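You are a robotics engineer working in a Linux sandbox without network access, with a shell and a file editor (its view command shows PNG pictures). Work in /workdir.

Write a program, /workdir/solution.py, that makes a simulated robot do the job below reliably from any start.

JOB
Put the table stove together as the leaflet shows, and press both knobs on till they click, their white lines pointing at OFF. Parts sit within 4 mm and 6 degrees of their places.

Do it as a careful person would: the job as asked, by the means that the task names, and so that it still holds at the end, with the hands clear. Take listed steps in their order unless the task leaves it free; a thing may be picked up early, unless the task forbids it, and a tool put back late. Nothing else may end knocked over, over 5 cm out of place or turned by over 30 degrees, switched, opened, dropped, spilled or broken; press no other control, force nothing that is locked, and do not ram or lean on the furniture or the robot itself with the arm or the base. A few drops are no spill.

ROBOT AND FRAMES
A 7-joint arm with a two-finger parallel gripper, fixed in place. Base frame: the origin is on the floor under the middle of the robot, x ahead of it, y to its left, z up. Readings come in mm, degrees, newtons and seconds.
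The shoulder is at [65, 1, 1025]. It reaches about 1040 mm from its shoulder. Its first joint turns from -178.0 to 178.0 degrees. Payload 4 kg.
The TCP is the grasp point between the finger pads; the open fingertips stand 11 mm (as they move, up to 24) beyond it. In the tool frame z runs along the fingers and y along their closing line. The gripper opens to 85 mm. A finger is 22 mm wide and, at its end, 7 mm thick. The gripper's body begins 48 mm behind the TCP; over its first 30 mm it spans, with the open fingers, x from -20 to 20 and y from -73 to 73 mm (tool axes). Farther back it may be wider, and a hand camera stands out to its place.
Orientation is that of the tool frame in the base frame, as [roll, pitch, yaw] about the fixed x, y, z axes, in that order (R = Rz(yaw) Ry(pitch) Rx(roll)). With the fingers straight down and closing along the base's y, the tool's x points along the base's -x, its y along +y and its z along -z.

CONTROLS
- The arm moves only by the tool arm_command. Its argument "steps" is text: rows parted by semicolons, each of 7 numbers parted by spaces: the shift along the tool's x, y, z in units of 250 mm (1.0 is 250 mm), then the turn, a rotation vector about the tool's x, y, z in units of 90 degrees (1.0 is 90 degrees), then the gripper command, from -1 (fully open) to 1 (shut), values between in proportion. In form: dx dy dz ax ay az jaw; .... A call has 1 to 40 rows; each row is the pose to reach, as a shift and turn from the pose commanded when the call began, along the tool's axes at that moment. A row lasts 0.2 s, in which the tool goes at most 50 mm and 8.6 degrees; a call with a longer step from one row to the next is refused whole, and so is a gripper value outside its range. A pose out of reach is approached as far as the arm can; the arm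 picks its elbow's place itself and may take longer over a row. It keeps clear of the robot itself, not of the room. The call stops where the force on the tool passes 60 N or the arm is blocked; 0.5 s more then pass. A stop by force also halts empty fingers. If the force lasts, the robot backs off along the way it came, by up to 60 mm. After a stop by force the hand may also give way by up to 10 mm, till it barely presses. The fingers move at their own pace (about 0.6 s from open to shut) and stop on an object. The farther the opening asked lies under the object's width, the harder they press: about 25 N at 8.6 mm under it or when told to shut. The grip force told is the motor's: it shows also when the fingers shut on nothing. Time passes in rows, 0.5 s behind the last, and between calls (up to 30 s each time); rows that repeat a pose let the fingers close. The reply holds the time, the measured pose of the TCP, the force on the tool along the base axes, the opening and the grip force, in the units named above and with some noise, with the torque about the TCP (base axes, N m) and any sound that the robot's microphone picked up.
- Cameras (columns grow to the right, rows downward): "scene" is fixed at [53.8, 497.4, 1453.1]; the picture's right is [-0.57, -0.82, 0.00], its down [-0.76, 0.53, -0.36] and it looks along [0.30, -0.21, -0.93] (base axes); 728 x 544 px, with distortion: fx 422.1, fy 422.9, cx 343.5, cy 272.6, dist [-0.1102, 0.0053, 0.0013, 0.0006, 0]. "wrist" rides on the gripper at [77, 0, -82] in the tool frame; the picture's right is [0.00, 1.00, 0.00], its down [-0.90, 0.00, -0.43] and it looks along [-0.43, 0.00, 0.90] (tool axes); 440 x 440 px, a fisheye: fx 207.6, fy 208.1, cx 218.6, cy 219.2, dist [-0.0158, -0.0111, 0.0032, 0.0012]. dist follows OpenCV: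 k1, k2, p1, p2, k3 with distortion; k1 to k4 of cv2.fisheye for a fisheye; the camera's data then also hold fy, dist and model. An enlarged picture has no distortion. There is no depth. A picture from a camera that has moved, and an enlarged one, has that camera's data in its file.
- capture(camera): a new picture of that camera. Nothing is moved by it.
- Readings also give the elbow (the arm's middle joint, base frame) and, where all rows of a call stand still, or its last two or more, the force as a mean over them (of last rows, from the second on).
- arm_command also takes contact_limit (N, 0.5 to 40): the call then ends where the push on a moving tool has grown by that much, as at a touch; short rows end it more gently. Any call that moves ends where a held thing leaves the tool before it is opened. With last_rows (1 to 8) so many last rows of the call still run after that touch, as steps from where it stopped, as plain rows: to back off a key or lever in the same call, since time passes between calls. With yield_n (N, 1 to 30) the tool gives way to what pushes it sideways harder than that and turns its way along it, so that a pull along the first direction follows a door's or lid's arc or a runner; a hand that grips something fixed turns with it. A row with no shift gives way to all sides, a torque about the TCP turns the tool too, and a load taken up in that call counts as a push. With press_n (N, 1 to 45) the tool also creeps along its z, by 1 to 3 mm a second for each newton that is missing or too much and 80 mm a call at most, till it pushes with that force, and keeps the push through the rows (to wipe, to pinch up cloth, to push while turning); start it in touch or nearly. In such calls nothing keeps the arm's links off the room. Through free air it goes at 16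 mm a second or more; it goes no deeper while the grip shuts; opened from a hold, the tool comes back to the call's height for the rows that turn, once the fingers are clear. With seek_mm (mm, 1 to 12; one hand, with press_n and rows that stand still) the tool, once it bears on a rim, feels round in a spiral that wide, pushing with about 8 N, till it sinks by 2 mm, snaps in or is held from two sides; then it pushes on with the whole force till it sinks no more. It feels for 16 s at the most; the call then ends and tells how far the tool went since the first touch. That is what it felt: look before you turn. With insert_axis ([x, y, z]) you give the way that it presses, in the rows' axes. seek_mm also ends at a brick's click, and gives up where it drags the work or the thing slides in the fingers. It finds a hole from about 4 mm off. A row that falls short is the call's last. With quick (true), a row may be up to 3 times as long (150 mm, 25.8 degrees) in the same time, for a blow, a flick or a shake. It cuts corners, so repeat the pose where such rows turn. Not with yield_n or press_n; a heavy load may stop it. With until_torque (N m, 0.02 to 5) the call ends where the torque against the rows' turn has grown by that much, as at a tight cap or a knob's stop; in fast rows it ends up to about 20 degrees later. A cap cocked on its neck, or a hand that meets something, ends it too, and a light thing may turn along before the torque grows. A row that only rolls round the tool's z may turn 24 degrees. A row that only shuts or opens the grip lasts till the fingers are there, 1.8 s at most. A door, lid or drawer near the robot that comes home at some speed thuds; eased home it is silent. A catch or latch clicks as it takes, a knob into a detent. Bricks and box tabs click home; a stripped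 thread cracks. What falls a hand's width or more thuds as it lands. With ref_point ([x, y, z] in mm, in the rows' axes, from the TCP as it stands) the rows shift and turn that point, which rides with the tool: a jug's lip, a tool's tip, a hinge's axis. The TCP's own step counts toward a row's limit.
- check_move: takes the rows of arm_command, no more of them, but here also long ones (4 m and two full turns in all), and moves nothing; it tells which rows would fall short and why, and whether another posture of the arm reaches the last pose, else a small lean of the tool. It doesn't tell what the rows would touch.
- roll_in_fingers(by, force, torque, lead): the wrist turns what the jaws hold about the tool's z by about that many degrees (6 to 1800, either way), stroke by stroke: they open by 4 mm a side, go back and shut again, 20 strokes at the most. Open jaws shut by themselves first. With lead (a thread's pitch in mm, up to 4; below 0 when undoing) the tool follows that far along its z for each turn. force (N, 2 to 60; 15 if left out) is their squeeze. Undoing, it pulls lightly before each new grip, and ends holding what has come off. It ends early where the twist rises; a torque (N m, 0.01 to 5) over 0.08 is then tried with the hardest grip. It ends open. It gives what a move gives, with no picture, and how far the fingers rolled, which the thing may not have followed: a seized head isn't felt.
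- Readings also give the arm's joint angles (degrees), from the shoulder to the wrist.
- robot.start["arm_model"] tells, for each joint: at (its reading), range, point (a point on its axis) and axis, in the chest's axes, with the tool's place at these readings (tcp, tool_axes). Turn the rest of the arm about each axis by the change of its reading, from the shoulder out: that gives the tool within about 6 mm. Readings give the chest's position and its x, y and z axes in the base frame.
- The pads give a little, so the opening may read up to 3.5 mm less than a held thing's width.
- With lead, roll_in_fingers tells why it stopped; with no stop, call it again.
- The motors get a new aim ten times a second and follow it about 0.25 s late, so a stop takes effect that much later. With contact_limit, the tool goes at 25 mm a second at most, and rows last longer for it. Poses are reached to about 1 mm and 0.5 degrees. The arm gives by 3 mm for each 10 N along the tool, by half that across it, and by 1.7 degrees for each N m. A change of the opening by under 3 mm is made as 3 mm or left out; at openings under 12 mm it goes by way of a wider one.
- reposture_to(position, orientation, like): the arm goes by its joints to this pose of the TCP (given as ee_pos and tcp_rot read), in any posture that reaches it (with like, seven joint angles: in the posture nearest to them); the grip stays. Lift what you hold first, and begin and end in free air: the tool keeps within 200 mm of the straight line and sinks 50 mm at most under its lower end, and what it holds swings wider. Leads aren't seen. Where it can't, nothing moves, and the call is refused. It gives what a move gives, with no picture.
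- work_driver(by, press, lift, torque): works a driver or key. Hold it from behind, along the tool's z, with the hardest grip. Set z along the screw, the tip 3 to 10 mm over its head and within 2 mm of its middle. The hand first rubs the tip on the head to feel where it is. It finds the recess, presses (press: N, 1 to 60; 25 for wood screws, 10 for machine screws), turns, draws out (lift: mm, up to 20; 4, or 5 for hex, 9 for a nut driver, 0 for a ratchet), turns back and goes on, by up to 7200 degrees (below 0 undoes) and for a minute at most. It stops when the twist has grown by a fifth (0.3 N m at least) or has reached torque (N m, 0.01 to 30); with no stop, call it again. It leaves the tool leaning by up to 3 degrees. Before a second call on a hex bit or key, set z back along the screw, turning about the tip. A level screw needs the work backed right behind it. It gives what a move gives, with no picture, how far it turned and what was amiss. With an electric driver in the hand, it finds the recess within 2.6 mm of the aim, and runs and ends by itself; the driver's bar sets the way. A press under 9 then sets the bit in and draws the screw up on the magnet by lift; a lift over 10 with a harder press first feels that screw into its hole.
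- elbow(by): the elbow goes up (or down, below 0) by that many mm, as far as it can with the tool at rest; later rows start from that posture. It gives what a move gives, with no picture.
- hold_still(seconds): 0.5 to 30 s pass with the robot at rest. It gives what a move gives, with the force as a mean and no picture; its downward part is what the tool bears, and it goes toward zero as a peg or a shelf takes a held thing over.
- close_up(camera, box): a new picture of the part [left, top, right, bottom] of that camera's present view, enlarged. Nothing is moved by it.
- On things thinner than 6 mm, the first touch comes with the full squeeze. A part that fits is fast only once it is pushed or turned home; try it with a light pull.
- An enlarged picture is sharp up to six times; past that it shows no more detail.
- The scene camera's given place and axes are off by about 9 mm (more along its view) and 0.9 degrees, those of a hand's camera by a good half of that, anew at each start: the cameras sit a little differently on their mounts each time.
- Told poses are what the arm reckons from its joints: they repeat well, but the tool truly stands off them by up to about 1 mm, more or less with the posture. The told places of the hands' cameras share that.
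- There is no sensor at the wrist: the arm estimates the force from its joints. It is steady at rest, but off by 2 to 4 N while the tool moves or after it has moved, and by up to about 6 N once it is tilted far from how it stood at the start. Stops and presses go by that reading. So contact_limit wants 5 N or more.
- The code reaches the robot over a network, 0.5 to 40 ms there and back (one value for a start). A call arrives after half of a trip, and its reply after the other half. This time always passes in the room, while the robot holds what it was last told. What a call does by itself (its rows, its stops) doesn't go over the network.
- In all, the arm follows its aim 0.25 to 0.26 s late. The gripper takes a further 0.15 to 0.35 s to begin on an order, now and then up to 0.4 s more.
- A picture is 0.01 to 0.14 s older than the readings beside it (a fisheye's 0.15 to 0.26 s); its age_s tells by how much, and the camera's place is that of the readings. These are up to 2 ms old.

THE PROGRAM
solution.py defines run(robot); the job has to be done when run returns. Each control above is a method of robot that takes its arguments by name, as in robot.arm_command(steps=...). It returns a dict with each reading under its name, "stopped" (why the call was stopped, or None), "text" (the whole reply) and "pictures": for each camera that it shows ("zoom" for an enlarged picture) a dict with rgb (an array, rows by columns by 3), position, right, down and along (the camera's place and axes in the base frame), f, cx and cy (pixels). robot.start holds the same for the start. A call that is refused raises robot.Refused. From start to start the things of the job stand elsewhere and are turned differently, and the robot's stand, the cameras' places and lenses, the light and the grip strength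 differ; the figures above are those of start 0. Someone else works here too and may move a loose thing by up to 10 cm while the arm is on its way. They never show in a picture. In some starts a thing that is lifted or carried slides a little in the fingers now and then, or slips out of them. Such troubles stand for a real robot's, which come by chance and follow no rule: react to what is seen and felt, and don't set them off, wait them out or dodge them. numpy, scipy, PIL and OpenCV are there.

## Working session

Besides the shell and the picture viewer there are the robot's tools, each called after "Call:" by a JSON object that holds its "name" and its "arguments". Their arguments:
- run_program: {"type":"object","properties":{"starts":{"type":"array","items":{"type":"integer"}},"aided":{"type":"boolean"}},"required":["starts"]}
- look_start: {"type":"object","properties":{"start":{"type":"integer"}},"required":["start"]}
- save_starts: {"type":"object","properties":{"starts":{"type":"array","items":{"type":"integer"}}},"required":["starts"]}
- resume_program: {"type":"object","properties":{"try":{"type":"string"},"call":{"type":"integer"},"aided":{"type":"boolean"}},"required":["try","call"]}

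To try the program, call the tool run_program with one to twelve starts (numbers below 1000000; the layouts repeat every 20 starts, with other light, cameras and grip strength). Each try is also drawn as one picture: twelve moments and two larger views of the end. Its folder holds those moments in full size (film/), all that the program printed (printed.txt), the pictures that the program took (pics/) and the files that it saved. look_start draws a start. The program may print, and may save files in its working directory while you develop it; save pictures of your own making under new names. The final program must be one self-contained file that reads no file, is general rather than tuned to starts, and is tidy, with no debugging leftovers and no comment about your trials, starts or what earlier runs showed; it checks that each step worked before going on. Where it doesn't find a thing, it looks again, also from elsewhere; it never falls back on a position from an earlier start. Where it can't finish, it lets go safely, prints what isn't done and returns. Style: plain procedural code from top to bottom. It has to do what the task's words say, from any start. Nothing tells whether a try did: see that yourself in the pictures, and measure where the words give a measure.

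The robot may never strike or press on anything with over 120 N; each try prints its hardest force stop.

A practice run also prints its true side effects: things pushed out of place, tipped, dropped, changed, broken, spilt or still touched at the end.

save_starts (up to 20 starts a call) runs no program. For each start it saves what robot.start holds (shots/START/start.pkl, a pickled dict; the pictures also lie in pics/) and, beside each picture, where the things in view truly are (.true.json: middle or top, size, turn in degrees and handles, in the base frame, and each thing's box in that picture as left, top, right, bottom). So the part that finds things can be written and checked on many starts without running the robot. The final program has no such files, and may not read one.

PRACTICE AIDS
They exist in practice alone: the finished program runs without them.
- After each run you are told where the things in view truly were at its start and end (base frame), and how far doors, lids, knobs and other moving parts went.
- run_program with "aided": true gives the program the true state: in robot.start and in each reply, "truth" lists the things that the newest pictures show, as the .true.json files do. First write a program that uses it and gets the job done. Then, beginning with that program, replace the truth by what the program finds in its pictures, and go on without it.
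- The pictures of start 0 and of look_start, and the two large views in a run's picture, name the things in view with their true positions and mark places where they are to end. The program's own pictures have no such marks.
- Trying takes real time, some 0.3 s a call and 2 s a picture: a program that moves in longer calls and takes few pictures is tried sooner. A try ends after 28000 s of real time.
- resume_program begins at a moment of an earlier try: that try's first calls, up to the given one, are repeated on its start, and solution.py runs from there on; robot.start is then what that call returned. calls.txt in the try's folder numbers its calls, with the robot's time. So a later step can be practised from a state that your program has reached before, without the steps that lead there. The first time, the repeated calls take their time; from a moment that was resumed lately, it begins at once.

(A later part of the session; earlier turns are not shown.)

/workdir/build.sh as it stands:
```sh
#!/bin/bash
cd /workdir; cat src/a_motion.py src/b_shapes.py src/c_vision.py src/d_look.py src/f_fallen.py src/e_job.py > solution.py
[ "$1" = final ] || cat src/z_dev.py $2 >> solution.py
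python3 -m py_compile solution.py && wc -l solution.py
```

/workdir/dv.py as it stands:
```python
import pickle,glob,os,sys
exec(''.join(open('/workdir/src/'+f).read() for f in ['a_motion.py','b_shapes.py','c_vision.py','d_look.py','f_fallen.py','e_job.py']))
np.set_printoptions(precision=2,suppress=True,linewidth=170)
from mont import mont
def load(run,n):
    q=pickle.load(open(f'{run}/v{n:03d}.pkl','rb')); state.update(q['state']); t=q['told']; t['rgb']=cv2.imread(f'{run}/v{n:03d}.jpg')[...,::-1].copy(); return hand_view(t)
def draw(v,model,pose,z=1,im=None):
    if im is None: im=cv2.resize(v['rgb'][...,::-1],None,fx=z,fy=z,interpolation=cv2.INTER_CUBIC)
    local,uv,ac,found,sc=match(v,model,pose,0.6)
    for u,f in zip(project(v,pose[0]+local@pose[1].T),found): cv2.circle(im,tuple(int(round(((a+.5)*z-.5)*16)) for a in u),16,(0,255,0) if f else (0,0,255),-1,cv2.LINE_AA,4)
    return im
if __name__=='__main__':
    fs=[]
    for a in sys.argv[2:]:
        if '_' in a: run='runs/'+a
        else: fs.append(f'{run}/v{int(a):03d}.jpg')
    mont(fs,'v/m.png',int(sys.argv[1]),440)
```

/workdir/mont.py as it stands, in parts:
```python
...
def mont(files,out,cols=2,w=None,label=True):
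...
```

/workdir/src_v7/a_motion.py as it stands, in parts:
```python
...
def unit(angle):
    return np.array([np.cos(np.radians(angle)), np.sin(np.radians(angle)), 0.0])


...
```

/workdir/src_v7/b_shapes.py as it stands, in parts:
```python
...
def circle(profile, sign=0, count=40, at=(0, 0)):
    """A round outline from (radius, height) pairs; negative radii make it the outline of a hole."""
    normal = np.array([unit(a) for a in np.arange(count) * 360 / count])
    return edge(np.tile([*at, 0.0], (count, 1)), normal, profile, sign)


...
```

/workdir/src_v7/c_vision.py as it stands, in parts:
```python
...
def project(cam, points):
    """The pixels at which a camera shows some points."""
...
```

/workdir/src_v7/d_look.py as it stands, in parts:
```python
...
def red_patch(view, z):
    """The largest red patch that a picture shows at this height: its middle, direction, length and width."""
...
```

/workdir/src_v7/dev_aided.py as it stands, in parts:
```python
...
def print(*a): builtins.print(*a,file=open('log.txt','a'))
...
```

```bash
cd /workdir; grep -h "DROP\|find_fallen\|turn_up\|pull_clear" runs/037_start*/log.txt | cut -c1-150 | head -90
```

```text
  [176 p51] DROP large cup from [-188.  -79.   30.] to (array([-248., -116.,   16.]), 'tilt', 0, 'foot', 0)
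  [246 p66] DROP small cup from [ 221. -209.   30.] to (array([ 261., -204.,  -54.]), 'tilt', 0, 'foot', -70)
  [156 p44] DROP large cup from [-147.  -81.   29.] to (array([-177., -131.,   15.]), 'tilt', 0, 'foot', -1)
 [174 p55] find_fallen (large cup) -> None 
  [242 p70] DROP small cup from [ 214. -132.   30.] to (array([ 313., -212.,  -55.]), 'tilt', 180, 'foot', -71)
 [261 p82] find_fallen (small cup) -> [532.9  90.7 750.8]y-170.5t179.8 
 [276 p82] turn_up  -> None [33.8, 34.3, -17.9, 121.7, -12.7, -30.9, 18.4]
  [145 p44] DROP large cup from [-226. -172.   30.] to (array([-226., -206.,  -53.]), 'tilt', 0, 'foot', -69)
  [212 p59] DROP small cup from [ 232. -225.   14.] to (array([ 217., -231.,  -51.]), 'tilt', 52, 'foot', -87)
 [231 p71] find_fallen (small cup) -> [506.5 173.3 762.5]y158.0t51.2 
 [246 p71] turn_up  -> None [44.5, 38.4, -5.3, 79.4, 5.1, 40.3, -3.5]
  [218 p64] DROP large cup from [-113.  -58.   29.] to (array([-135., -115.,   17.]), 'tilt', 0, 'foot', 1)
  [280 p77] DROP small cup from [ 255. -204.   30.] to (array([ 355., -259.,  -53.]), 'tilt', 180, 'foot', -69)
 [299 p89] find_fallen (small cup) -> [418.1  74.4 750.2]y178.0t179.5 
 [313 p89] turn_up  -> None [79.6, 35.1, 32.8, 125.3, 23.9, -35.5, -32.9]
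 [461 p131] find_fallen (cap) -> [449.4 222.9 745.9]y176.8t178.6 
 [471 p131] pull_clear (cap [449.4 222.9 745.9]y176.8t178.6)9.30 -> None {'tray': array([303.8, 541.5, 864.1]), 'large cup': array([290.4, 567.3, 874.
 [489 p143] find_fallen (cap) -> [390.9 175.6 746. ]y171.0t179.3 
 [505 p143] turn_up  -> None [44.1, 37.6, -16.0, 125.2, -10.8, -37.9, 16.0]
 [523 p155] find_fallen (cap) -> [409.2 513.6 823.1]y163.7t92.4 
 [538 p155] turn_up  -> None [25.8, 55.4, -42.6, 132.1, -11.1, -67.6, 36.7]
  [153 p44] DROP large cup from [-124.  -37.   31.] to (array([-157.,  -78.,   16.]), 'tilt', 0, 'foot', 0)
  [219 p59] DROP small cup from [146. -73.  29.] to (array([ 171., -115.,   16.]), 'tilt', 0, 'foot', 0)
  [180 p50] DROP large cup from [-200. -110.   31.] to (array([-239., -195.,  -48.]), 'tilt', 49, 'foot', -87)
 [199 p62] find_fallen (large cup) -> [147.6 566.9 764.2]y-140.5t48.1 
 [216 p62] turn_up  -> None [52.3, 43.3, -0.4, 64.6, 0.9, 61.6, -0.4]
  [281 p76] DROP small cup from [155. -52.  31.] to (array([206., -71.,  19.]), 'tilt', 52, 'foot', -11)
 [304 p88] find_fallen (small cup) -> [536.6 306.5 831.6]y-8.3t50.3 
 [318 p88] turn_up  -> None [53.5, 32.7, 1.8, 96.4, -2.6, 18.2, 2.0]
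  [153 p44] DROP large cup from [-219. -223.   31.] to (array([-270., -181.,  -50.]), 'tilt', 49, 'foot', -92)
 [172 p56] find_fallen (large cup) -> [150.1 628.1 766.4]y-5.9t47.5 
 [185 p56] pull_clear (large cup [150.1 628.1 766.4]y-5.9t47.5)43.69 -> None {'large cup': array([117.1, 603.7, 768.8])}
 [203 p68] find_fallen (large cup) -> [116.8 601.5 766.2]y-9.9t47.7 
 [217 p68] turn_up  -> None [53.6, 31.1, 0.4, 105.5, 49.9, -0.6, -49.8]
  [286 p83] DROP small cup from [ 372. -166.   30.] to (array([ 313., -239.,  -55.]), 'tilt', 180, 'foot', -71)
 [301 p94] find_fallen (small cup) -> None 
 [314 p105] find_fallen (small cup) -> None 
 [324 p113] find_fallen (small cup) -> None 
 [339 p123] find_fallen (small cup) -> None 
 [352 p133] find_fallen (small cup) -> None 
 [369 p145] find_fallen (small cup) -> [447.3 135.  751.3]y169.8t179.2 
 [384 p145] turn_up  -> None [61.3, 34.6, 10.4, 117.7, 8.7, -27.2, -11.6]
  [148 p44] DROP large cup from [-163. -201.   30.] to (array([-226., -270.,  -54.]), 'tilt', 180, 'foot', -70)
 [165 p54] find_fallen (large cup) -> [183.6 477.1 747.7]y178.9t179.7 
 [177 p54] turn_up  -> None [45.3, 35.7, -3.0, 107.8, -3.2, -18.6, 4.0]
  [259 p75] DROP small cup from [ 208. -185.   30.] to (array([ 372., -223.,  -52.]), 'tilt', 52, 'foot', -87)
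 [278 p87] find_fallen (small cup) -> None 
 [292 p98] find_fallen (small cup) -> None 
 [301 p105] find_fallen (small cup) -> None 
 [311 p113] find_fallen (small cup) -> None 
 [323 p123] find_fallen (small cup) -> None 
 [335 p133] find_fallen (small cup) -> None 
 [348 p141] find_fallen (small cup) -> [695.9  76.3 762.6]y-38.7t51.1 
 [360 p141] turn_up  -> None [47.6, 36.6, 0.2, 98.5, -14.6, 0.6, 14.8]
```

```bash
cd /workdir; ./build.sh dev
```

```text
1591 solution.py
```

Call:
{"name": "run_program", "arguments": {"starts": [148,149,150,151,152,153,154,155,156,157,158,159]}}

```text
start 148: the program ran to its end; ended at 699 s after 595 calls; force stops 0; side effects: none; picture: runs/038_start148/film.png
truly, at the start (base frame, mm): table stove middle [503.0, 438.0, 782.0], turned -51.0 degrees; drip tray middle [83.0, 589.0, 746.0], turned 166.0 degrees; large burner cup middle [179.0, 433.0, 756.0], turned -43.0 degrees; large burner head middle [242.0, 378.0, 749.0], turned -30.0 degrees; pan support middle [264.0, 812.0, 772.0], turned 1.0 degrees; drip tray middle [683.0, 35.0, 746.0], turned 171.0 degrees; small burner cup middle [510.0, 109.0, 756.0], turned -133.0 degrees; small burner head middle [454.0, 175.0, 749.0], turned -38.0 degrees; pan support middle [870.0, 187.0, 772.0], turned -102.0 degrees; simmer cap middle [305.0, 309.0, 749.0], turned -49.0 degrees; stove knob middle [366.0, 289.0, 753.0], turned -29.0 degrees; stove knob middle [414.0, 236.0, 753.0], turned -75.0 degrees
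truly, at the end (base frame, mm): table stove middle [503.0, 438.0, 782.0], turned -51.0 degrees; drip tray middle [435.0, 569.0, 816.0], turned 135.0 degrees; large burner cup middle [434.0, 570.0, 828.0], turned -81.0 degrees; large burner head middle [434.0, 570.0, 847.0], turned -47.0 degrees; pan support middle [434.0, 570.0, 842.0], turned 39.0 degrees; drip tray middle [606.0, 361.0, 816.0], turned -160.0 degrees; small burner cup middle [605.0, 362.0, 828.0], turned -108.0 degrees; small burner head middle [605.0, 361.0, 847.0], turned -178.0 degrees; pan support middle [606.0, 361.0, 842.0], turned -141.0 degrees; simmer cap middle [434.0, 571.0, 858.0], turned -32.0 degrees; stove knob middle [394.0, 421.0, 824.0], turned -51.0 degrees; stove knob middle [451.0, 352.0, 824.0], turned -51.0 degrees
The stove is put together, with both knobs at OFF.

start 149: the program ran to its end; ended at 637 s after 542 calls; force stops 0; side effects: none; picture: runs/038_start149/film.png
truly, at the start (base frame, mm): table stove middle [569.0, 458.0, 782.0], turned -46.0 degrees; drip tray middle [138.0, 674.0, 746.0], turned -101.0 degrees; large burner cup middle [233.0, 509.0, 756.0], turned -71.0 degrees; large burner head middle [330.0, 397.0, 749.0], turned -114.0 degrees; pan support middle [299.0, 844.0, 772.0], turned 82.0 degrees; drip tray middle [750.0, 89.0, 746.0], turned -23.0 degrees; small burner cup middle [538.0, 188.0, 756.0], turned -99.0 degrees; small burner head middle [852.0, 279.0, 749.0], turned 110.0 degrees; pan support middle [969.0, 194.0, 772.0], turned -32.0 degrees; simmer cap middle [305.0, 319.0, 749.0], turned -121.0 degrees; stove knob middle [381.0, 311.0, 753.0], turned -26.0 degrees; stove knob middle [450.0, 264.0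, 753.0], turned -140.0 degrees
truly, at the end (base frame, mm): table stove middle [569.0, 458.0, 782.0], turned -46.0 degrees; drip tray middle [490.0, 584.0, 816.0], turned -137.0 degrees; large burner cup middle [489.0, 584.0, 828.0], turned -92.0 degrees; large burner head middle [490.0, 584.0, 847.0], turned -119.0 degrees; pan support middle [490.0, 585.0, 842.0], turned 134.0 degrees; drip tray middle [677.0, 390.0, 816.0], turned -9.0 degrees; small burner cup middle [677.0, 390.0, 828.0], turned -92.0 degrees; small burner head middle [677.0, 390.0, 847.0], turned 84.0 degrees; pan support middle [678.0, 390.0, 842.0], turned -46.0 degrees; simmer cap middle [490.0, 585.0, 858.0], turned -118.0 degrees; stove knob middle [525.0, 368.0, 824.0], turned -46.0 degrees; stove knob middle [462.0, 433.0, 824.0], turned -46.0 degrees; stove leaflet middle [713.0, 708.0, 873.0], turned -44.0 degrees
The stove is put together, with both knobs at OFF.

start 150: the program ran to its end; ended at 586 s after 492 calls; force stops 0; side effects: none; picture: runs/038_start150/film.png
truly, at the start (base frame, mm): table stove middle [378.0, 494.0, 782.0], turned -41.0 degrees; drip tray middle [-85.0, 709.0, 746.0], turned 116.0 degrees; large burner cup middle [17.0, 522.0, 756.0], turned 154.0 degrees; large burner head middle [93.0, 448.0, 749.0], turned -55.0 degrees; pan support middle [147.0, 836.0, 772.0], turned -51.0 degrees; drip tray middle [535.0, 114.0, 746.0], turned -52.0 degrees; small burner cup middle [379.0, 139.0, 756.0], turned -95.0 degrees; small burner head middle [344.0, 235.0, 749.0], turned 13.0 degrees; pan support middle [682.0, 218.0, 772.0], turned -47.0 degrees; simmer cap middle [169.0, 408.0, 749.0], turned -150.0 degrees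; stove knob middle [189.0, 339.0, 753.0], turned -35.0 degrees; stove knob middle [249.0, 291.0, 753.0], turned 148.0 degrees
truly, at the end (base frame, mm): table stove middle [378.0, 494.0, 782.0], turned -41.0 degrees; drip tray middle [288.0, 612.0, 816.0], turned 90.0 degrees; large burner cup middle [287.0, 612.0, 828.0], turned 130.0 degrees; large burner head middle [287.0, 613.0, 847.0], turned -65.0 degrees; pan support middle [288.0, 613.0, 842.0], turned -41.0 degrees; drip tray middle [492.0, 435.0, 816.0], turned -30.0 degrees; small burner cup middle [493.0, 436.0, 828.0], turned -69.0 degrees; small burner head middle [493.0, 437.0, 847.0], turned 23.0 degrees; pan support middle [492.0, 436.0, 842.0], turned -40.0 degrees; simmer cap middle [288.0, 613.0, 858.0], turned -164.0 degrees; stove knob middle [274.0, 459.0, 824.0], turned -41.0 degrees; stove knob middle [342.0, 400.0, 824.0], turned -41.0 degrees
The stove is put together, with both knobs at OFF.

start 151: the program ran to its end; ended at 629 s after 527 calls; force stops 0; side effects: none; picture: runs/038_start151/film.png
truly, at the start (base frame, mm): table stove middle [545.0, 402.0, 782.0], turned -45.0 degrees; drip tray middle [46.0, 647.0, 746.0], turned -136.0 degrees; large burner cup middle [126.0, 536.0, 756.0], turned 48.0 degrees; large burner head middle [246.0, 417.0, 749.0], turned -141.0 degrees; pan support middle [311.0, 841.0, 772.0], turned -67.0 degrees; drip tray middle [694.0, -64.0, 746.0], turned 73.0 degrees; small burner cup middle [629.0, 66.0, 756.0], turned 141.0 degrees; small burner head middle [553.0, 129.0, 749.0], turned 99.0 degrees; pan support middle [880.0, 158.0, 772.0], turned -82.0 degrees; simmer cap middle [225.0, 324.0, 749.0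], turned 34.0 degrees; stove knob middle [316.0, 370.0, 753.0], turned -51.0 degrees; stove knob middle [401.0, 242.0, 753.0], turned -113.0 degrees
truly, at the end (base frame, mm): table stove middle [545.0, 402.0, 782.0], turned -45.0 degrees; drip tray middle [463.0, 526.0, 816.0], turned -143.0 degrees; large burner cup middle [462.0, 527.0, 828.0], turned -100.0 degrees; large burner head middle [462.0, 526.0, 847.0], turned -149.0 degrees; pan support middle [462.0, 526.0, 842.0], turned -45.0 degrees; drip tray middle [653.0, 335.0, 816.0], turned 74.0 degrees; small burner cup middle [654.0, 336.0, 828.0], turned 129.0 degrees; small burner head middle [654.0, 336.0, 847.0], turned 98.0 degrees; pan support middle [654.0, 337.0, 842.0], turned -135.0 degrees; simmer cap middle [462.0, 526.0, 858.0], turned 26.0 degrees; stove knob middle [438.0, 374.0, 824.0], turned -45.0 degrees; stove knob middle [502.0, 311.0, 824.0], turned -45.0 degrees; stove leaflet middle [743.0, 597.0, 873.0], turned -41.0 degrees
The stove is put together, with both knobs at OFF.

start 152: the program ran to its end; ended at 510 s after 454 calls; force stops 0; side effects: none; picture: runs/038_start152/film.png
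truly, at the start (base frame, mm): table stove middle [498.0, 456.0, 782.0], turned -49.0 degrees; drip tray middle [56.0, 621.0, 746.0], turned -34.0 degrees; large burner cup middle [138.0, 499.0, 756.0], turned -47.0 degrees; large burner head middle [205.0, 414.0, 749.0], turned -39.0 degrees; pan support middle [241.0, 772.0, 772.0], turned 70.0 degrees; drip tray middle [694.0, 52.0, 746.0], turned 137.0 degrees; small burner cup middle [516.0, 137.0, 756.0], turned -40.0 degrees; small burner head middle [455.0, 195.0, 749.0], turned 175.0 degrees; pan support middle [829.0, 239.0, 772.0], turned 129.0 degrees; simmer cap middle [261.0, 361.0, 749.0], turned 67.0 degrees; stove knob middle [334.0, 338.0, 753.0], turned 15.0 degrees; stove knob middle [361.0, 239.0, 753.0], turned -71.0 degrees
truly, at the end (base frame, mm): table stove middle [498.0, 456.0, 782.0], turned -49.0 degrees; drip tray middle [426.0, 586.0, 816.0], turned -61.0 degrees; large burner cup middle [427.0, 586.0, 828.0], turned -75.0 degrees; large burner head middle [426.0, 586.0, 847.0], turned -51.0 degrees; pan support middle [427.0, 586.0, 842.0], turned 41.0 degrees; drip tray middle [602.0, 381.0, 816.0], turned 147.0 degrees; small burner cup middle [602.0, 381.0, 828.0], turned -31.0 degrees; small burner head middle [602.0, 381.0, 847.0], turned -175.0 degrees; pan support middle [602.0, 381.0, 842.0], turned 131.0 degrees; simmer cap middle [426.0, 586.0, 858.0], turned 70.0 degrees; stove knob middle [390.0, 436.0, 824.0], turned -49.0 degrees; stove knob middle [449.0, 368.0, 824.0], turned -49.0 degrees; stove leaflet middle [723.0, 645.0, 873.0], turned -38.0 degrees
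The stove is put together, with both knobs at OFF.

start 153: the program ran to its end; ended at 554 s after 477 calls; force stops 0; side effects: none; picture: runs/038_start153/film.png
truly, at the start (base frame, mm): table stove middle [512.0, 482.0, 782.0], turned -42.0 degrees; drip tray middle [59.0, 645.0, 746.0], turned -82.0 degrees; large burner cup middle [166.0, 502.0, 756.0], turned -42.0 degrees; large burner head middle [240.0, 442.0, 749.0], turned -121.0 degrees; pan support middle [305.0, 848.0, 772.0], turned 22.0 degrees; drip tray middle [731.0, 87.0, 746.0], turned 104.0 degrees; small burner cup middle [525.0, 169.0, 756.0], turned -57.0 degrees; small burner head middle [464.0, 238.0, 749.0], turned 156.0 degrees; pan support middle [895.0, 242.0, 772.0], turned 162.0 degrees; simmer cap middle [286.0, 396.0, 749.0], turned -43.0 degrees; stove knob middle [338.0, 338.0, 753.0], turned -36.0 degrees; stove knob middle [415.0, 295.0, 753.0], turned -85.0 degrees
truly, at the end (base frame, mm): table stove middle [512.0, 482.0, 782.0], turned -42.0 degrees; drip tray middle [423.0, 601.0, 816.0], turned -106.0 degrees; large burner cup middle [423.0, 602.0, 828.0], turned -62.0 degrees; large burner head middle [423.0, 602.0, 847.0], turned -136.0 degrees; pan support middle [422.0, 602.0, 842.0], turned 49.0 degrees; drip tray middle [624.0, 421.0, 816.0], turned 141.0 degrees; small burner cup middle [625.0, 422.0, 828.0], turned -40.0 degrees; small burner head middle [624.0, 423.0, 847.0], turned 159.0 degrees; pan support middle [625.0, 422.0, 842.0], turned 139.0 degrees; simmer cap middle [423.0, 602.0, 858.0], turned -46.0 degrees; stove knob middle [407.0, 448.0, 824.0], turned -41.0 degrees; stove knob middle [474.0, 388.0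, 824.0], turned -42.0 degrees
The stove is put together, with both knobs at OFF.

start 154: the program ran to its end; ended at 557 s after 475 calls; force stops 0; side effects: none; picture: runs/038_start154/film.png
truly, at the start (base frame, mm): table stove middle [450.0, 583.0, 782.0], turned -44.0 degrees; drip tray middle [-20.0, 711.0, 746.0], turned -119.0 degrees; large burner cup middle [124.0, 550.0, 756.0], turned -142.0 degrees; large burner head middle [246.0, 485.0, 749.0], turned -50.0 degrees; pan support middle [165.0, 872.0, 772.0], turned -115.0 degrees; drip tray middle [710.0, 114.0, 746.0], turned -149.0 degrees; small burner cup middle [499.0, 228.0, 756.0], turned -157.0 degrees; small burner head middle [602.0, 249.0, 749.0], turned -14.0 degrees; pan support middle [886.0, 324.0, 772.0], turned 96.0 degrees; simmer cap middle [93.0, 612.0, 749.0], turned 56.0 degrees; stove knob middle [377.0, 403.0, 753.0], turned 127.0 degrees; stove knob middle [396.0, 287.0, 753.0], turned 155.0 degrees
truly, at the end (base frame, mm): table stove middle [450.0, 583.0, 782.0], turned -44.0 degrees; drip tray middle [365.0, 706.0, 816.0], turned -143.0 degrees; large burner cup middle [365.0, 706.0, 828.0], turned -153.0 degrees; large burner head middle [364.0, 706.0, 847.0], turned -60.0 degrees; pan support middle [364.0, 706.0, 842.0], turned -134.0 degrees; drip tray middle [560.0, 520.0, 816.0], turned -120.0 degrees; small burner cup middle [560.0, 520.0, 828.0], turned -143.0 degrees; small burner head middle [560.0, 520.0, 847.0], turned 0.0 degrees; pan support middle [560.0, 520.0, 842.0], turned 46.0 degrees; simmer cap middle [365.0, 706.0, 858.0], turned 33.0 degrees; stove knob middle [344.0, 553.0, 824.0], turned -44.0 degrees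; stove knob middle [409.0, 491.0, 824.0], turned -44.0 degrees
The stove is put together, with both knobs at OFF.

start 155: the program ran to its end; ended at 526 s after 462 calls; force stops 0; side effects: none; picture: runs/038_start155/film.png
truly, at the start (base frame, mm): table stove middle [529.0, 460.0, 782.0], turned -43.0 degrees; drip tray middle [92.0, 587.0, 746.0], turned 26.0 degrees; large burner cup middle [206.0, 443.0, 756.0], turned 36.0 degrees; large burner head middle [249.0, 376.0, 749.0], turned -45.0 degrees; pan support middle [297.0, 865.0, 772.0], turned -141.0 degrees; drip tray middle [704.0, 94.0, 746.0], turned 47.0 degrees; small burner cup middle [440.0, 147.0, 756.0], turned -39.0 degrees; small burner head middle [510.0, 184.0, 749.0], turned -68.0 degrees; pan support middle [875.0, 217.0, 772.0], turned -38.0 degrees; simmer cap middle [355.0, 352.0, 749.0], turned -22.0 degrees; stove knob middle [303.0, 310.0, 753.0], turned -143.0 degrees; stove knob middle [374.0, 228.0, 753.0], turned -70.0 degrees
truly, at the end (base frame, mm): table stove middle [529.0, 460.0, 782.0], turned -43.0 degrees; drip tray middle [443.0, 581.0, 816.0], turned 7.0 degrees; large burner cup middle [443.0, 582.0, 828.0], turned 15.0 degrees; large burner head middle [443.0, 582.0, 847.0], turned -50.0 degrees; pan support middle [442.0, 582.0, 842.0], turned -133.0 degrees; drip tray middle [640.0, 397.0, 816.0], turned 79.0 degrees; small burner cup middle [641.0, 397.0, 828.0], turned -22.0 degrees; small burner head middle [641.0, 398.0, 847.0], turned -45.0 degrees; pan support middle [639.0, 397.0, 842.0], turned -43.0 degrees; simmer cap middle [444.0, 582.0, 858.0], turned -13.0 degrees; stove knob middle [423.0, 428.0, 824.0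], turned -43.0 degrees; stove knob middle [489.0, 367.0, 824.0], turned -43.0 degrees; stove leaflet middle [676.0, 692.0, 873.0], turned -48.0 degrees
The stove is put together, with both knobs at OFF.

start 156: the program ran to its end; ended at 545 s after 486 calls; force stops 0; side effects: none; picture: runs/038_start156/film.png
truly, at the start (base frame, mm): table stove middle [413.0, 507.0, 782.0], turned -52.0 degrees; drip tray middle [-58.0, 679.0, 746.0], turned -157.0 degrees; large burner cup middle [109.0, 475.0, 756.0], turned -178.0 degrees; large burner head middle [175.0, 381.0, 749.0], turned -161.0 degrees; pan support middle [122.0, 804.0, 772.0], turned 33.0 degrees; drip tray middle [691.0, 82.0, 746.0], turned 39.0 degrees; small burner cup middle [382.0, 134.0, 756.0], turned 141.0 degrees; small burner head middle [459.0, 154.0, 749.0], turned 51.0 degrees; pan support middle [800.0, 238.0, 772.0], turned 131.0 degrees; simmer cap middle [400.0, 221.0, 749.0], turned -104.0 degrees; stove knob middle [246.0, 303.0, 753.0], turned -35.0 degrees; stove knob middle [270.0, 224.0, 753.0], turned 49.0 degrees
truly, at the end (base frame, mm): table stove middle [413.0, 507.0, 782.0], turned -52.0 degrees; drip tray middle [348.0, 640.0, 816.0], turned 174.0 degrees; large burner cup middle [348.0, 640.0, 828.0], turned 165.0 degrees; large burner head middle [348.0, 641.0, 847.0], turned -162.0 degrees; pan support middle [348.0, 640.0, 842.0], turned 38.0 degrees; drip tray middle [513.0, 427.0, 816.0], turned 59.0 degrees; small burner cup middle [513.0, 427.0, 828.0], turned 162.0 degrees; small burner head middle [513.0, 427.0, 847.0], turned 57.0 degrees; pan support middle [514.0, 427.0, 842.0], turned -142.0 degrees; simmer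 cap middle [348.0, 641.0, 858.0], turned -76.0 degrees; stove knob middle [304.0, 493.0, 824.0], turned -52.0 degrees; stove knob middle [359.0, 422.0, 824.0], turned -52.0 degrees; stove leaflet middle [617.0, 731.0, 873.0], turned -44.0 degrees
The stove is put together, with both knobs at OFF.

start 157: the program ran to its end; ended at 520 s after 451 calls; force stops 0; side effects: none; picture: runs/038_start157/film.png
truly, at the start (base frame, mm): table stove middle [485.0, 368.0, 782.0], turned -44.0 degrees; drip tray middle [94.0, 546.0, 746.0], turned 48.0 degrees; large burner cup middle [141.0, 394.0, 756.0], turned -56.0 degrees; large burner head middle [220.0, 307.0, 749.0], turned -146.0 degrees; pan support middle [265.0, 695.0, 772.0], turned 130.0 degrees; drip tray middle [670.0, 22.0, 746.0], turned 59.0 degrees; small burner cup middle [498.0, 68.0, 756.0], turned -62.0 degrees; small burner head middle [452.0, 129.0, 749.0], turned 149.0 degrees; pan support middle [881.0, 173.0, 772.0], turned -159.0 degrees; simmer cap middle [349.0, 230.0, 749.0], turned -131.0 degrees; stove knob middle [282.0, 253.0, 753.0], turned -127.0 degrees; stove knob middle [357.0, 136.0, 753.0], turned 9.0 degrees
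truly, at the end (base frame, mm): table stove middle [485.0, 368.0, 782.0], turned -44.0 degrees; drip tray middle [400.0, 491.0, 816.0], turned 42.0 degrees; large burner cup middle [400.0, 490.0, 828.0], turned -77.0 degrees; large burner head middle [400.0, 490.0, 847.0], turned -167.0 degrees; pan support middle [400.0, 490.0, 842.0], turned 136.0 degrees; drip tray middle [594.0, 303.0, 816.0], turned 88.0 degrees; small burner cup middle [595.0, 303.0, 828.0], turned -49.0 degrees; small burner head middle [595.0, 303.0, 847.0], turned 147.0 degrees; pan support middle [595.0, 303.0, 842.0], turned -134.0 degrees; simmer cap middle [401.0, 491.0, 858.0], turned -107.0 degrees; stove knob middle [378.0, 338.0, 824.0], turned -44.0 degrees; stove knob middle [443.0, 276.0, 824.0], turned -44.0 degrees
The stove is put together, with both knobs at OFF.

start 158: the program ran to its end; ended at 560 s after 469 calls; force stops 0; side effects: none; picture: runs/038_start158/film.png
truly, at the start (base frame, mm): table stove middle [420.0, 418.0, 782.0], turned -47.0 degrees; drip tray middle [-61.0, 665.0, 746.0], turned 123.0 degrees; large burner cup middle [32.0, 510.0, 756.0], turned -43.0 degrees; large burner head middle [133.0, 408.0, 749.0], turned -37.0 degrees; pan support middle [157.0, 821.0, 772.0], turned 33.0 degrees; drip tray middle [602.0, 11.0, 746.0], turned -57.0 degrees; small burner cup middle [486.0, 88.0, 756.0], turned 43.0 degrees; small burner head middle [382.0, 167.0, 749.0], turned 32.0 degrees; pan support middle [757.0, 184.0, 772.0], turned 122.0 degrees; simmer cap middle [184.0, 338.0, 749.0], turned -44.0 degrees; stove knob middle [244.0, 308.0, 753.0], turned -24.0 degrees; stove knob middle [313.0, 250.0, 753.0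], turned -67.0 degrees
truly, at the end (base frame, mm): table stove middle [420.0, 418.0, 782.0], turned -47.0 degrees; drip tray middle [343.0, 545.0, 816.0], turned 128.0 degrees; large burner cup middle [343.0, 546.0, 828.0], turned -67.0 degrees; large burner head middle [343.0, 546.0, 847.0], turned -62.0 degrees; pan support middle [345.0, 545.0, 842.0], turned 42.0 degrees; drip tray middle [527.0, 347.0, 816.0], turned -48.0 degrees; small burner cup middle [526.0, 347.0, 828.0], turned 37.0 degrees; small burner head middle [526.0, 346.0, 847.0], turned 42.0 degrees; pan support middle [527.0, 347.0, 842.0], turned 133.0 degrees; simmer cap middle [344.0, 546.0, 858.0], turned -53.0 degrees; stove knob middle [373.0, 329.0, 824.0], turned -48.0 degrees; stove knob middle [313.0, 395.0, 824.0], turned -48.0 degrees; stove leaflet middle [531.0, 678.0, 873.0], turned -46.0 degrees
The stove is put together, with both knobs at OFF.

start 159: the program ran to its end; ended at 586 s after 505 calls; force stops 0; side effects: none; picture: runs/038_start159/film.png
truly, at the start (base frame, mm): table stove middle [462.0, 504.0, 782.0], turned -51.0 degrees; drip tray middle [-36.0, 706.0, 746.0], turned 99.0 degrees; large burner cup middle [96.0, 626.0, 756.0], turned -151.0 degrees; large burner head middle [160.0, 461.0, 749.0], turned -5.0 degrees; pan support middle [179.0, 850.0, 772.0], turned -80.0 degrees; drip tray middle [672.0, 89.0, 746.0], turned 98.0 degrees; small burner cup middle [483.0, 139.0, 756.0], turned -24.0 degrees; small burner head middle [371.0, 207.0, 749.0], turned -174.0 degrees; pan support middle [853.0, 313.0, 772.0], turned 1.0 degrees; simmer cap middle [204.0, 391.0, 749.0], turned -48.0 degrees; stove knob middle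 [279.0, 349.0, 753.0], turned -57.0 degrees; stove knob middle [329.0, 287.0, 753.0], turned 138.0 degrees
truly, at the end (base frame, mm): table stove middle [462.0, 504.0, 782.0], turned -51.0 degrees; drip tray middle [393.0, 635.0, 816.0], turned 92.0 degrees; large burner cup middle [393.0, 636.0, 828.0], turned -177.0 degrees; large burner head middle [394.0, 636.0, 847.0], turned -26.0 degrees; pan support middle [393.0, 637.0, 842.0], turned -51.0 degrees; drip tray middle [565.0, 427.0, 816.0], turned 115.0 degrees; small burner cup middle [564.0, 427.0, 828.0], turned -7.0 degrees; small burner head middle [564.0, 427.0, 847.0], turned -173.0 degrees; pan support middle [565.0, 427.0, 842.0], turned 39.0 degrees; simmer cap middle [394.0, 636.0, 858.0], turned -54.0 degrees; stove knob middle [353.0, 487.0, 824.0], turned -50.0 degrees; stove knob middle [410.0, 417.0, 824.0], turned -51.0 degrees; stove leaflet middle [604.0, 808.0, 873.0], turned -40.0 degrees
The stove is put together, with both knobs at OFF.
```

```bash
cd /workdir; ./rep.sh 038 130 | grep -v "offsets\|repostures"
```

```text
== runs/038_start148 [595 p139] END 699.1 cpu 40
38:  [118 p37] STOP stopped in row 5: the held thing left the tool; the commanded pose is now the measured one  [684.   33.4 857.8
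39: [118 p37] set_in_place  -> False 
62:  [180 p49] put_back  -> None 
63: [180 p49] take  -> False 
122:   [313 p80] STOP stopped in row 4: the held thing left the tool; the commanded pose is now the measured one  [601.4 358.5 886
124: [313 p80] set_in_place  -> False 
128: [324 p83] inspect  -> (False None) 
130: [331 p85] check_stove () -> False [497.1 445.8 809.9]y-50.8t0.0
136:  [347 p95] stands_at  -> False 
  hold knob p130 [-0.1  0.2  3.2] [-1.1  1.6 -0.2] 0.93
== runs/038_start149 [542 p124] END 637.3 cpu 33
38:  [115 p37] STOP stopped in row 5: the held thing left the tool; the commanded pose is now the measured one  [747.5  89.2 867. 
39: [115 p37] set_in_place  -> False 
169:  [414 p99] STOP stopped in row 4: the held thing left the tool; the commanded pose is now the measured one : thud
171: [414 p99] set_in_place  -> False 
175: [430 p102] inspect  -> (False None) 
177: [438 p104] check_stove () -> False [562.2 467.6 810.2]y-46.0t0.0
  hold small cup p58 [ 0.8 -0.1  2. ] [-0.4  2.6 -0. ] 0.93
  hold support p86 [-5.5  0.5  1. ] [ 0.3 -4.4  0.3] 0.78
  hold knob p122 [-1.  -0.5  2.3] [ 0.  -1.7  0. ] 0.95
== runs/038_start150 [492 p116] END 585.9 cpu 32
22: [77 p30] take  -> False 
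153:  [368 p93] STOP stopped in row 6: the held thing left the tool; the commanded pose is now the measured one  [628.9 220.9 920.
154: [368 p93] set_in_place  -> False 
  lower large cup 3.01
  hold large cup p53 [-0.3 -0.2  2.8] [-0.2  0.3  0. ] 0.95
== runs/038_start151 [527 p130] END 629.3 cpu 45
33:  [115 p36] put_back  -> None 
34: [115 p36] take  -> False 
59:  [170 p49] STOP stopped in row 5: the held thing left the tool; the commanded pose is now the measured one  [125.8 535.9 876.7
60: [170 p49] set_in_place  -> False 
68:  [189 p61] stands_at  -> False 
  hold tray p31 [0.3 0.5 3.9] [ 0.1  0.  -0. ] 0.96
  hold small cup p76 [1.1 0.2 3.5] [-0.   1.9 -0. ] 0.96
  hold support p104 [-5.  -0.7  1.7] [-0.1 -3.9 -0.1] 0.75
  lower knob 5.27
  hold knob p129 [1.2 0.5 3.8] [ 0.5  1.7 -0.1] 0.95
== runs/038_start152 [454 p103] END 509.8 cpu 26
== runs/038_start153 [477 p110] END 553.5 cpu 28
80:  [214 p58] STOP stopped in row 6: the held thing left the tool; the commanded pose is now the measured one : thud
82: [214 p58] set_in_place  -> False 
  lower large head 5.21
  hold large head p67 [-1.3  0.   4.9] [ 0.  -0.4 -0. ] 0.95
== runs/038_start154 [475 p108] END 557.4 cpu 28
18: [71 p29] take  -> False 
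  hold knob p99 [ 2.1  1.2 -0.7] [-0.1 -0.6  0. ] 0.92
  hold knob p106 [ 1.5  1.4 -0.2] [-0.1 -0.1  0. ] 0.92
== runs/038_start155 [462 p108] END 526.4 cpu 29
18: [71 p29] take  -> False 
106: [273 p72] set_in_place  -> False 
  hold large head p64 [-0.7 -0.2  3.7] [ 0.1 -0.   0. ] 0.91
== runs/038_start156 [486 p118] END 545.3 cpu 28
2:[6 p3] see_stove () -> False [445.7 611.1 800. ]y-52.8t0.0
4:[11 p6] see_stove () -> False [400.1 509.8 800. ]y-52.8t0.0
6:[16 p9] see_stove () -> False [467.  378.8 800. ]y-39.8t0.0
27: [87 p38] take  -> False 
  hold tray p53 [ 0.5 -0.5  4.9] [ 0.1  0.2 -0. ] 0.95
== runs/038_start157 [451 p103] END 520.5 cpu 26
== runs/038_start158 [469 p110] END 560.5 cpu 28
17: [64 p26] SHORT [-63.7 666.2 929.8] [-61.7 667.7 935.8] [100.8, 59.6, 2.9, 29.0, -2.6, 91.2, -42.0] oints allow a turn about th
160: [376 p92] take  -> False 
== runs/038_start159 [505 p116] END 586.1 cpu 32
84:  [223 p59] STOP stopped in row 4: the held thing left the tool; the commanded pose is now the measured one  [158.  457.9 845.2
85: [223 p59] set_in_place  -> False 
155:  [376 p93] STOP stopped in row 5: the held thing left the tool; the commanded pose is now the measured one  [809.7 271.8 907.
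156: [376 p93] set_in_place  -> False 
  lower large cup 2.84
  hold large cup p47 [-0.5  0.1  3.1] [-0.  -0.1 -0. ] 0.94
  hold support p100 [-6.2 -0.6  2.9] [-0.1 -5.2 -0.1] 0.81
  hold knob p114 [ 1.5  1.4 -1.4] [ 0.  -0.2 -0. ] 0.85
```

```bash
cd /workdir; cat src/a_motion.py
```

```text
"""Put the table stove together as its leaflet shows: drip trays, burner cups, burner heads, simmer cap, pan supports,
and last the two knobs, pressed on with their white lines at OFF.

The stove is found by its red top, and its dots and tubes then serve to calibrate the hand camera. Each part is found
by fitting its outline to pictures, and is measured again before the grip, in the hand, and in its place. A part that
has been moved or has slipped out is looked for anew: one that leans on something is taken as it lies, and one that has
fallen over is stood up first.

Lengths are in mm and angles in degrees. A pose is a position and a matrix of axes, both in the base frame.
"""
import cv2
import numpy as np
from scipy.optimize import least_squares
from scipy.spatial.transform import Rotation

UP = np.array([0.0, 0.0, 1.0])
WRIST_BACK = 310.0            # from the TCP back to the middle of the wrist
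UPPER_ARM, FOREARM = 421.0, 314.0
REACH = (270.0, 712.0)        # comfortable distances from the shoulder to the wrist

state = {}                    # what is known of the hand, its camera, the stove and the parts; see begin()


# ---------------------------------------------------------------- geometry

def unit(angle):
    return np.array([np.cos(np.radians(angle)), np.sin(np.radians(angle)), 0.0])


def wrap(angle, period=360.0):
    return (angle + period / 2) % period - period / 2


def angle_of(v):
    return np.degrees(np.arctan2(v[1], v[0]))


def turn(vector):
    return Rotation.from_rotvec(vector, degrees=True).as_matrix()


def spin(angle):
    return turn(UP * angle)


def tilt_of(axes):
    return np.degrees(np.arccos(np.clip(axes[2, 2], -1, 1)))


def level(axes):
    """The same axes, set upright by the shortest turn."""
    return turn(np.degrees(np.cross(axes[:, 2], UP)) / np.sinc(tilt_of(axes) / 180)) @ axes


def yaw_of(axes):
    return angle_of(level(axes)[:, 0])


def outward(p):
    """The direction from the robot's shoulder to a point."""
    return angle_of(p - state["shoulder"])


def hand_axes(heading, lean):
    """Tool axes with the camera on the side of `heading` and the fingers leaning that way."""
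    z = unit(heading) * np.sin(np.radians(lean)) - UP * np.cos(np.radians(lean))
    x = unit(heading) * np.cos(np.radians(lean)) + UP * np.sin(np.radians(lean))
    return np.column_stack([x, np.cross(z, x), z])


def heading_of(axes):
    return angle_of(np.cross(UP, axes[:, 1]))


def tip_length(gap):
    """How far the fingertips stand beyond the TCP at this opening."""
    return np.sqrt(57.15 ** 2 - (gap / 2 - 4.9) ** 2) - 32.9


def out_of_reach(p, axes):
    """By how much a pose is too far or too near, bends the wrist too much, or sets the upper arm upright,
    where the elbow may swing round."""
    wrist = p - WRIST_BACK * axes[:, 2] - state["shoulder"]
    span = np.linalg.norm(wrist)
    bend = np.arccos(np.clip((UPPER_ARM ** 2 + span ** 2 - FOREARM ** 2) / (2 * UPPER_ARM * span), -1, 1))
    slant = np.arccos(wrist[2] / span) - bend
    forearm = wrist - UPPER_ARM * (unit(angle_of(wrist)) * np.sin(slant) + UP * np.cos(slant))
    flex = np.degrees(np.arccos(np.clip(forearm @ axes[:, 2] / np.linalg.norm(forearm), -1, 1)))
    return max(0.0, REACH[0] - span, span - REACH[1]) + 3 * max(0.0, 9 - np.degrees(slant), flex - 114)


# ---------------------------------------------------------------- moving

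def note(reply):
    """Keep the readings of a reply."""
    state["p"] = np.array(reply["ee_pos"], float)
    state["R"] = Rotation.from_euler("xyz", reply["tcp_rot"], degrees=True).as_matrix()
    state["gap"] = reply["finger_gap"]
    state["force"] = np.array(reply["ft_force"], float)
    state["joints"] = reply["joint angles"]
    heard = reply.get("text", "").partition("heard")[2]
    state["clicked"] |= "snap" in heard or "click" in heard
    return reply


def send(robot, poses, **options):
    """Run through poses (position, axes), taken relative to the hand's measured pose."""
    p, R = state["p"], state["R"]
    rows = [[*(R.T @ (q - p) / 250), *(Rotation.from_matrix(R.T @ Q).as_rotvec(degrees=True) / 90), state["jaw"]]
            for q, Q in poses]
    steps = "; ".join(" ".join(f"{v:.6f}" for v in row) for row in rows)
    return note(robot.arm_command(steps=steps, **options))


def move(robot, p, axes=None, step=40.0, **options):
    """Go straight to a pose, turning the way round that the wrist allows. Returns why it stopped, or None."""
    axes = state["R"] if axes is None else axes
    for _ in range(8):
        p0, R0 = state["p"], state["R"]
        twist0 = state["joints"][6] + wrap(heading_of(R0) - outward(p0) - state["joints"][6])
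        twist1 = twist0 + wrap(heading_of(axes) - outward(p) - twist0)
        if abs(twist1) > max(186, abs(twist0) + 8):
            twist1 = wrap(twist1)
        swing = twist1 - twist0 + wrap(outward(p) - outward(p0))
        tilt = Rotation.from_matrix(R0.T @ spin(-swing) @ axes).as_rotvec(degrees=True)
        n = int(max(1, np.ceil(np.linalg.norm(p - p0) / step), np.ceil((abs(swing) + np.linalg.norm(tilt)) / 7.5)))
        poses = [(p0 + (p - p0) * s, spin(swing * s) @ R0 @ turn(tilt * s)) for s in np.arange(1, n + 1) / n]
        rows = 20 if abs(swing) > 120 else 40
        stopped = send(robot, poses[:rows], **options)["stopped"]
        if not stopped and np.linalg.norm(state["p"] - poses[:rows][-1][0]) > 6:
            stopped = "the arm falls short"
        if stopped or n <= rows:
            return stopped
    return "the hand does not get there"


def settle(robot, p, axes, within=0.35):
    """Trim away what the arm has fallen short of a pose close by."""
    for _ in range(3):
        off = Rotation.from_matrix(state["R"].T @ axes).magnitude()
        if np.linalg.norm(p - state["p"]) < within and np.degrees(off) < 0.35:
            break
        stopped = move(robot, p, axes)
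        if stopped:
            return stopped
    return None


def move_by_joints(robot, p, axes):
    """Go to a pose in free air, ending in the arm's plain posture with the elbow up."""
    angles = Rotation.from_matrix(axes).as_euler("xyz", degrees=True)
    plain = [outward(p), 25, 0, 70, 0, 85, wrap(heading_of(axes) - outward(p))]
    note(robot.reposture_to(position=p.tolist(), orientation=angles.tolist(), like=[float(q) for q in plain]))


def set_gap(robot, gap, wait=True):
    """Ask for an opening of the fingers, now or with the next move."""
    state["jaw"] = float(np.clip(1 - 2 * gap / 85, -1, 1))
    if wait:
        send(robot, [(state["p"], state["R"])] * 4)


def rest(robot):
    """Let the arm come to rest, so that pictures and readings agree."""
    note(robot.hold_still(seconds=0.5))
```

```bash
cd /workdir; head -12 runs/038_start156/log.txt | cut -c1-170; cat > t24.py <<'E'
exec(open("dv.py").read().split("if __name__")[0])
run='runs/038_start156'; ims=[]
for n in range(1,13):
    v=load(run,n); im=v['rgb'][...,::-1].copy()
    if v.get('model')=='fisheye':
        pt=red_patch(v,800.0); print(n,pt and (pt[0],round(pt[1],1),round(pt[2]),round(pt[3]),round(pt[2]/pt[3],2)))
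        if pt:
            c=[pt[0]+unit(pt[1])*a*pt[2]/2+unit(pt[1]+90)*b*pt[3]/2 for a,b in ((1,1),(1,-1),(-1,-1),(-1,1),(1,1))]
            pts=np.vstack([np.linspace(a,b,30) for a,b in zip(c,c[1:])])
            for u in project(v,pts): cv2.circle(im,tuple(int(x) for x in u),1,(0,255,0),-1)
    ims.append(cv2.resize(im,(440,440)))
mont(ims[:12],'v/m.png',4)
E
python3 t24.py; grep -c see_stove runs/0{25,28,38}_start*/log.txt | grep -v ":1$"
```

```text
[2 p0] move_by_joints ([ 344.5  459.6 1051.3]) -> None [56.1, 25.7, -7.2, 73.3, 7.9, 72.4, -26.7]
[6 p3] see_stove () -> False [445.7 611.1 800. ]y-52.8t0.0
[7 p3] move_by_joints ([ 383.6  564.6 1051.3]) -> None [69.1, 43.7, 20.1, 42.5, -10.7, 86.1, -18.6]
[11 p6] see_stove () -> False [400.1 509.8 800. ]y-52.8t0.0
[12 p6] move_by_joints ([ 404.2  425.6 1051.3]) -> None [45.4, 26.6, -11.6, 72.3, 8.6, 72.1, -20.3]
[16 p9] see_stove () -> False [467.  378.8 800. ]y-39.8t0.0
[17 p9] move_by_joints ([ 344.1  341.2 1051.3]) -> None [37.3, 12.5, -15.8, 92.7, 4.1, 65.1, -3.6]
[21 p12] see_stove () -> True [411.2 521.4 816.3]y-52.4t0.0
 [37 p21] > regain_posture 
  [39 p21] move_by_joints ([ 307.8  443.1 1016.4]) -> None [56.9, 22.5, -9.4, 85.0, 9.2, 64.0, -31.1]
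 [39 p21] regain_posture  -> None 
 [60 p30] > regain_posture 
1 (array([428.37, 631.08, 800.  ]), 159.2, 487, 241, 2.02)
4 (array([401.77, 510.09, 800.  ]), 127.2, 515, 256, 2.01)
7 (array([467.76, 378.2 , 800.  ]), 141.3, 225, 166, 1.35)
10 (array([437.26, 542.97, 800.  ]), 127.6, 481, 219, 2.19)
runs/038_start156/log.txt:4
```

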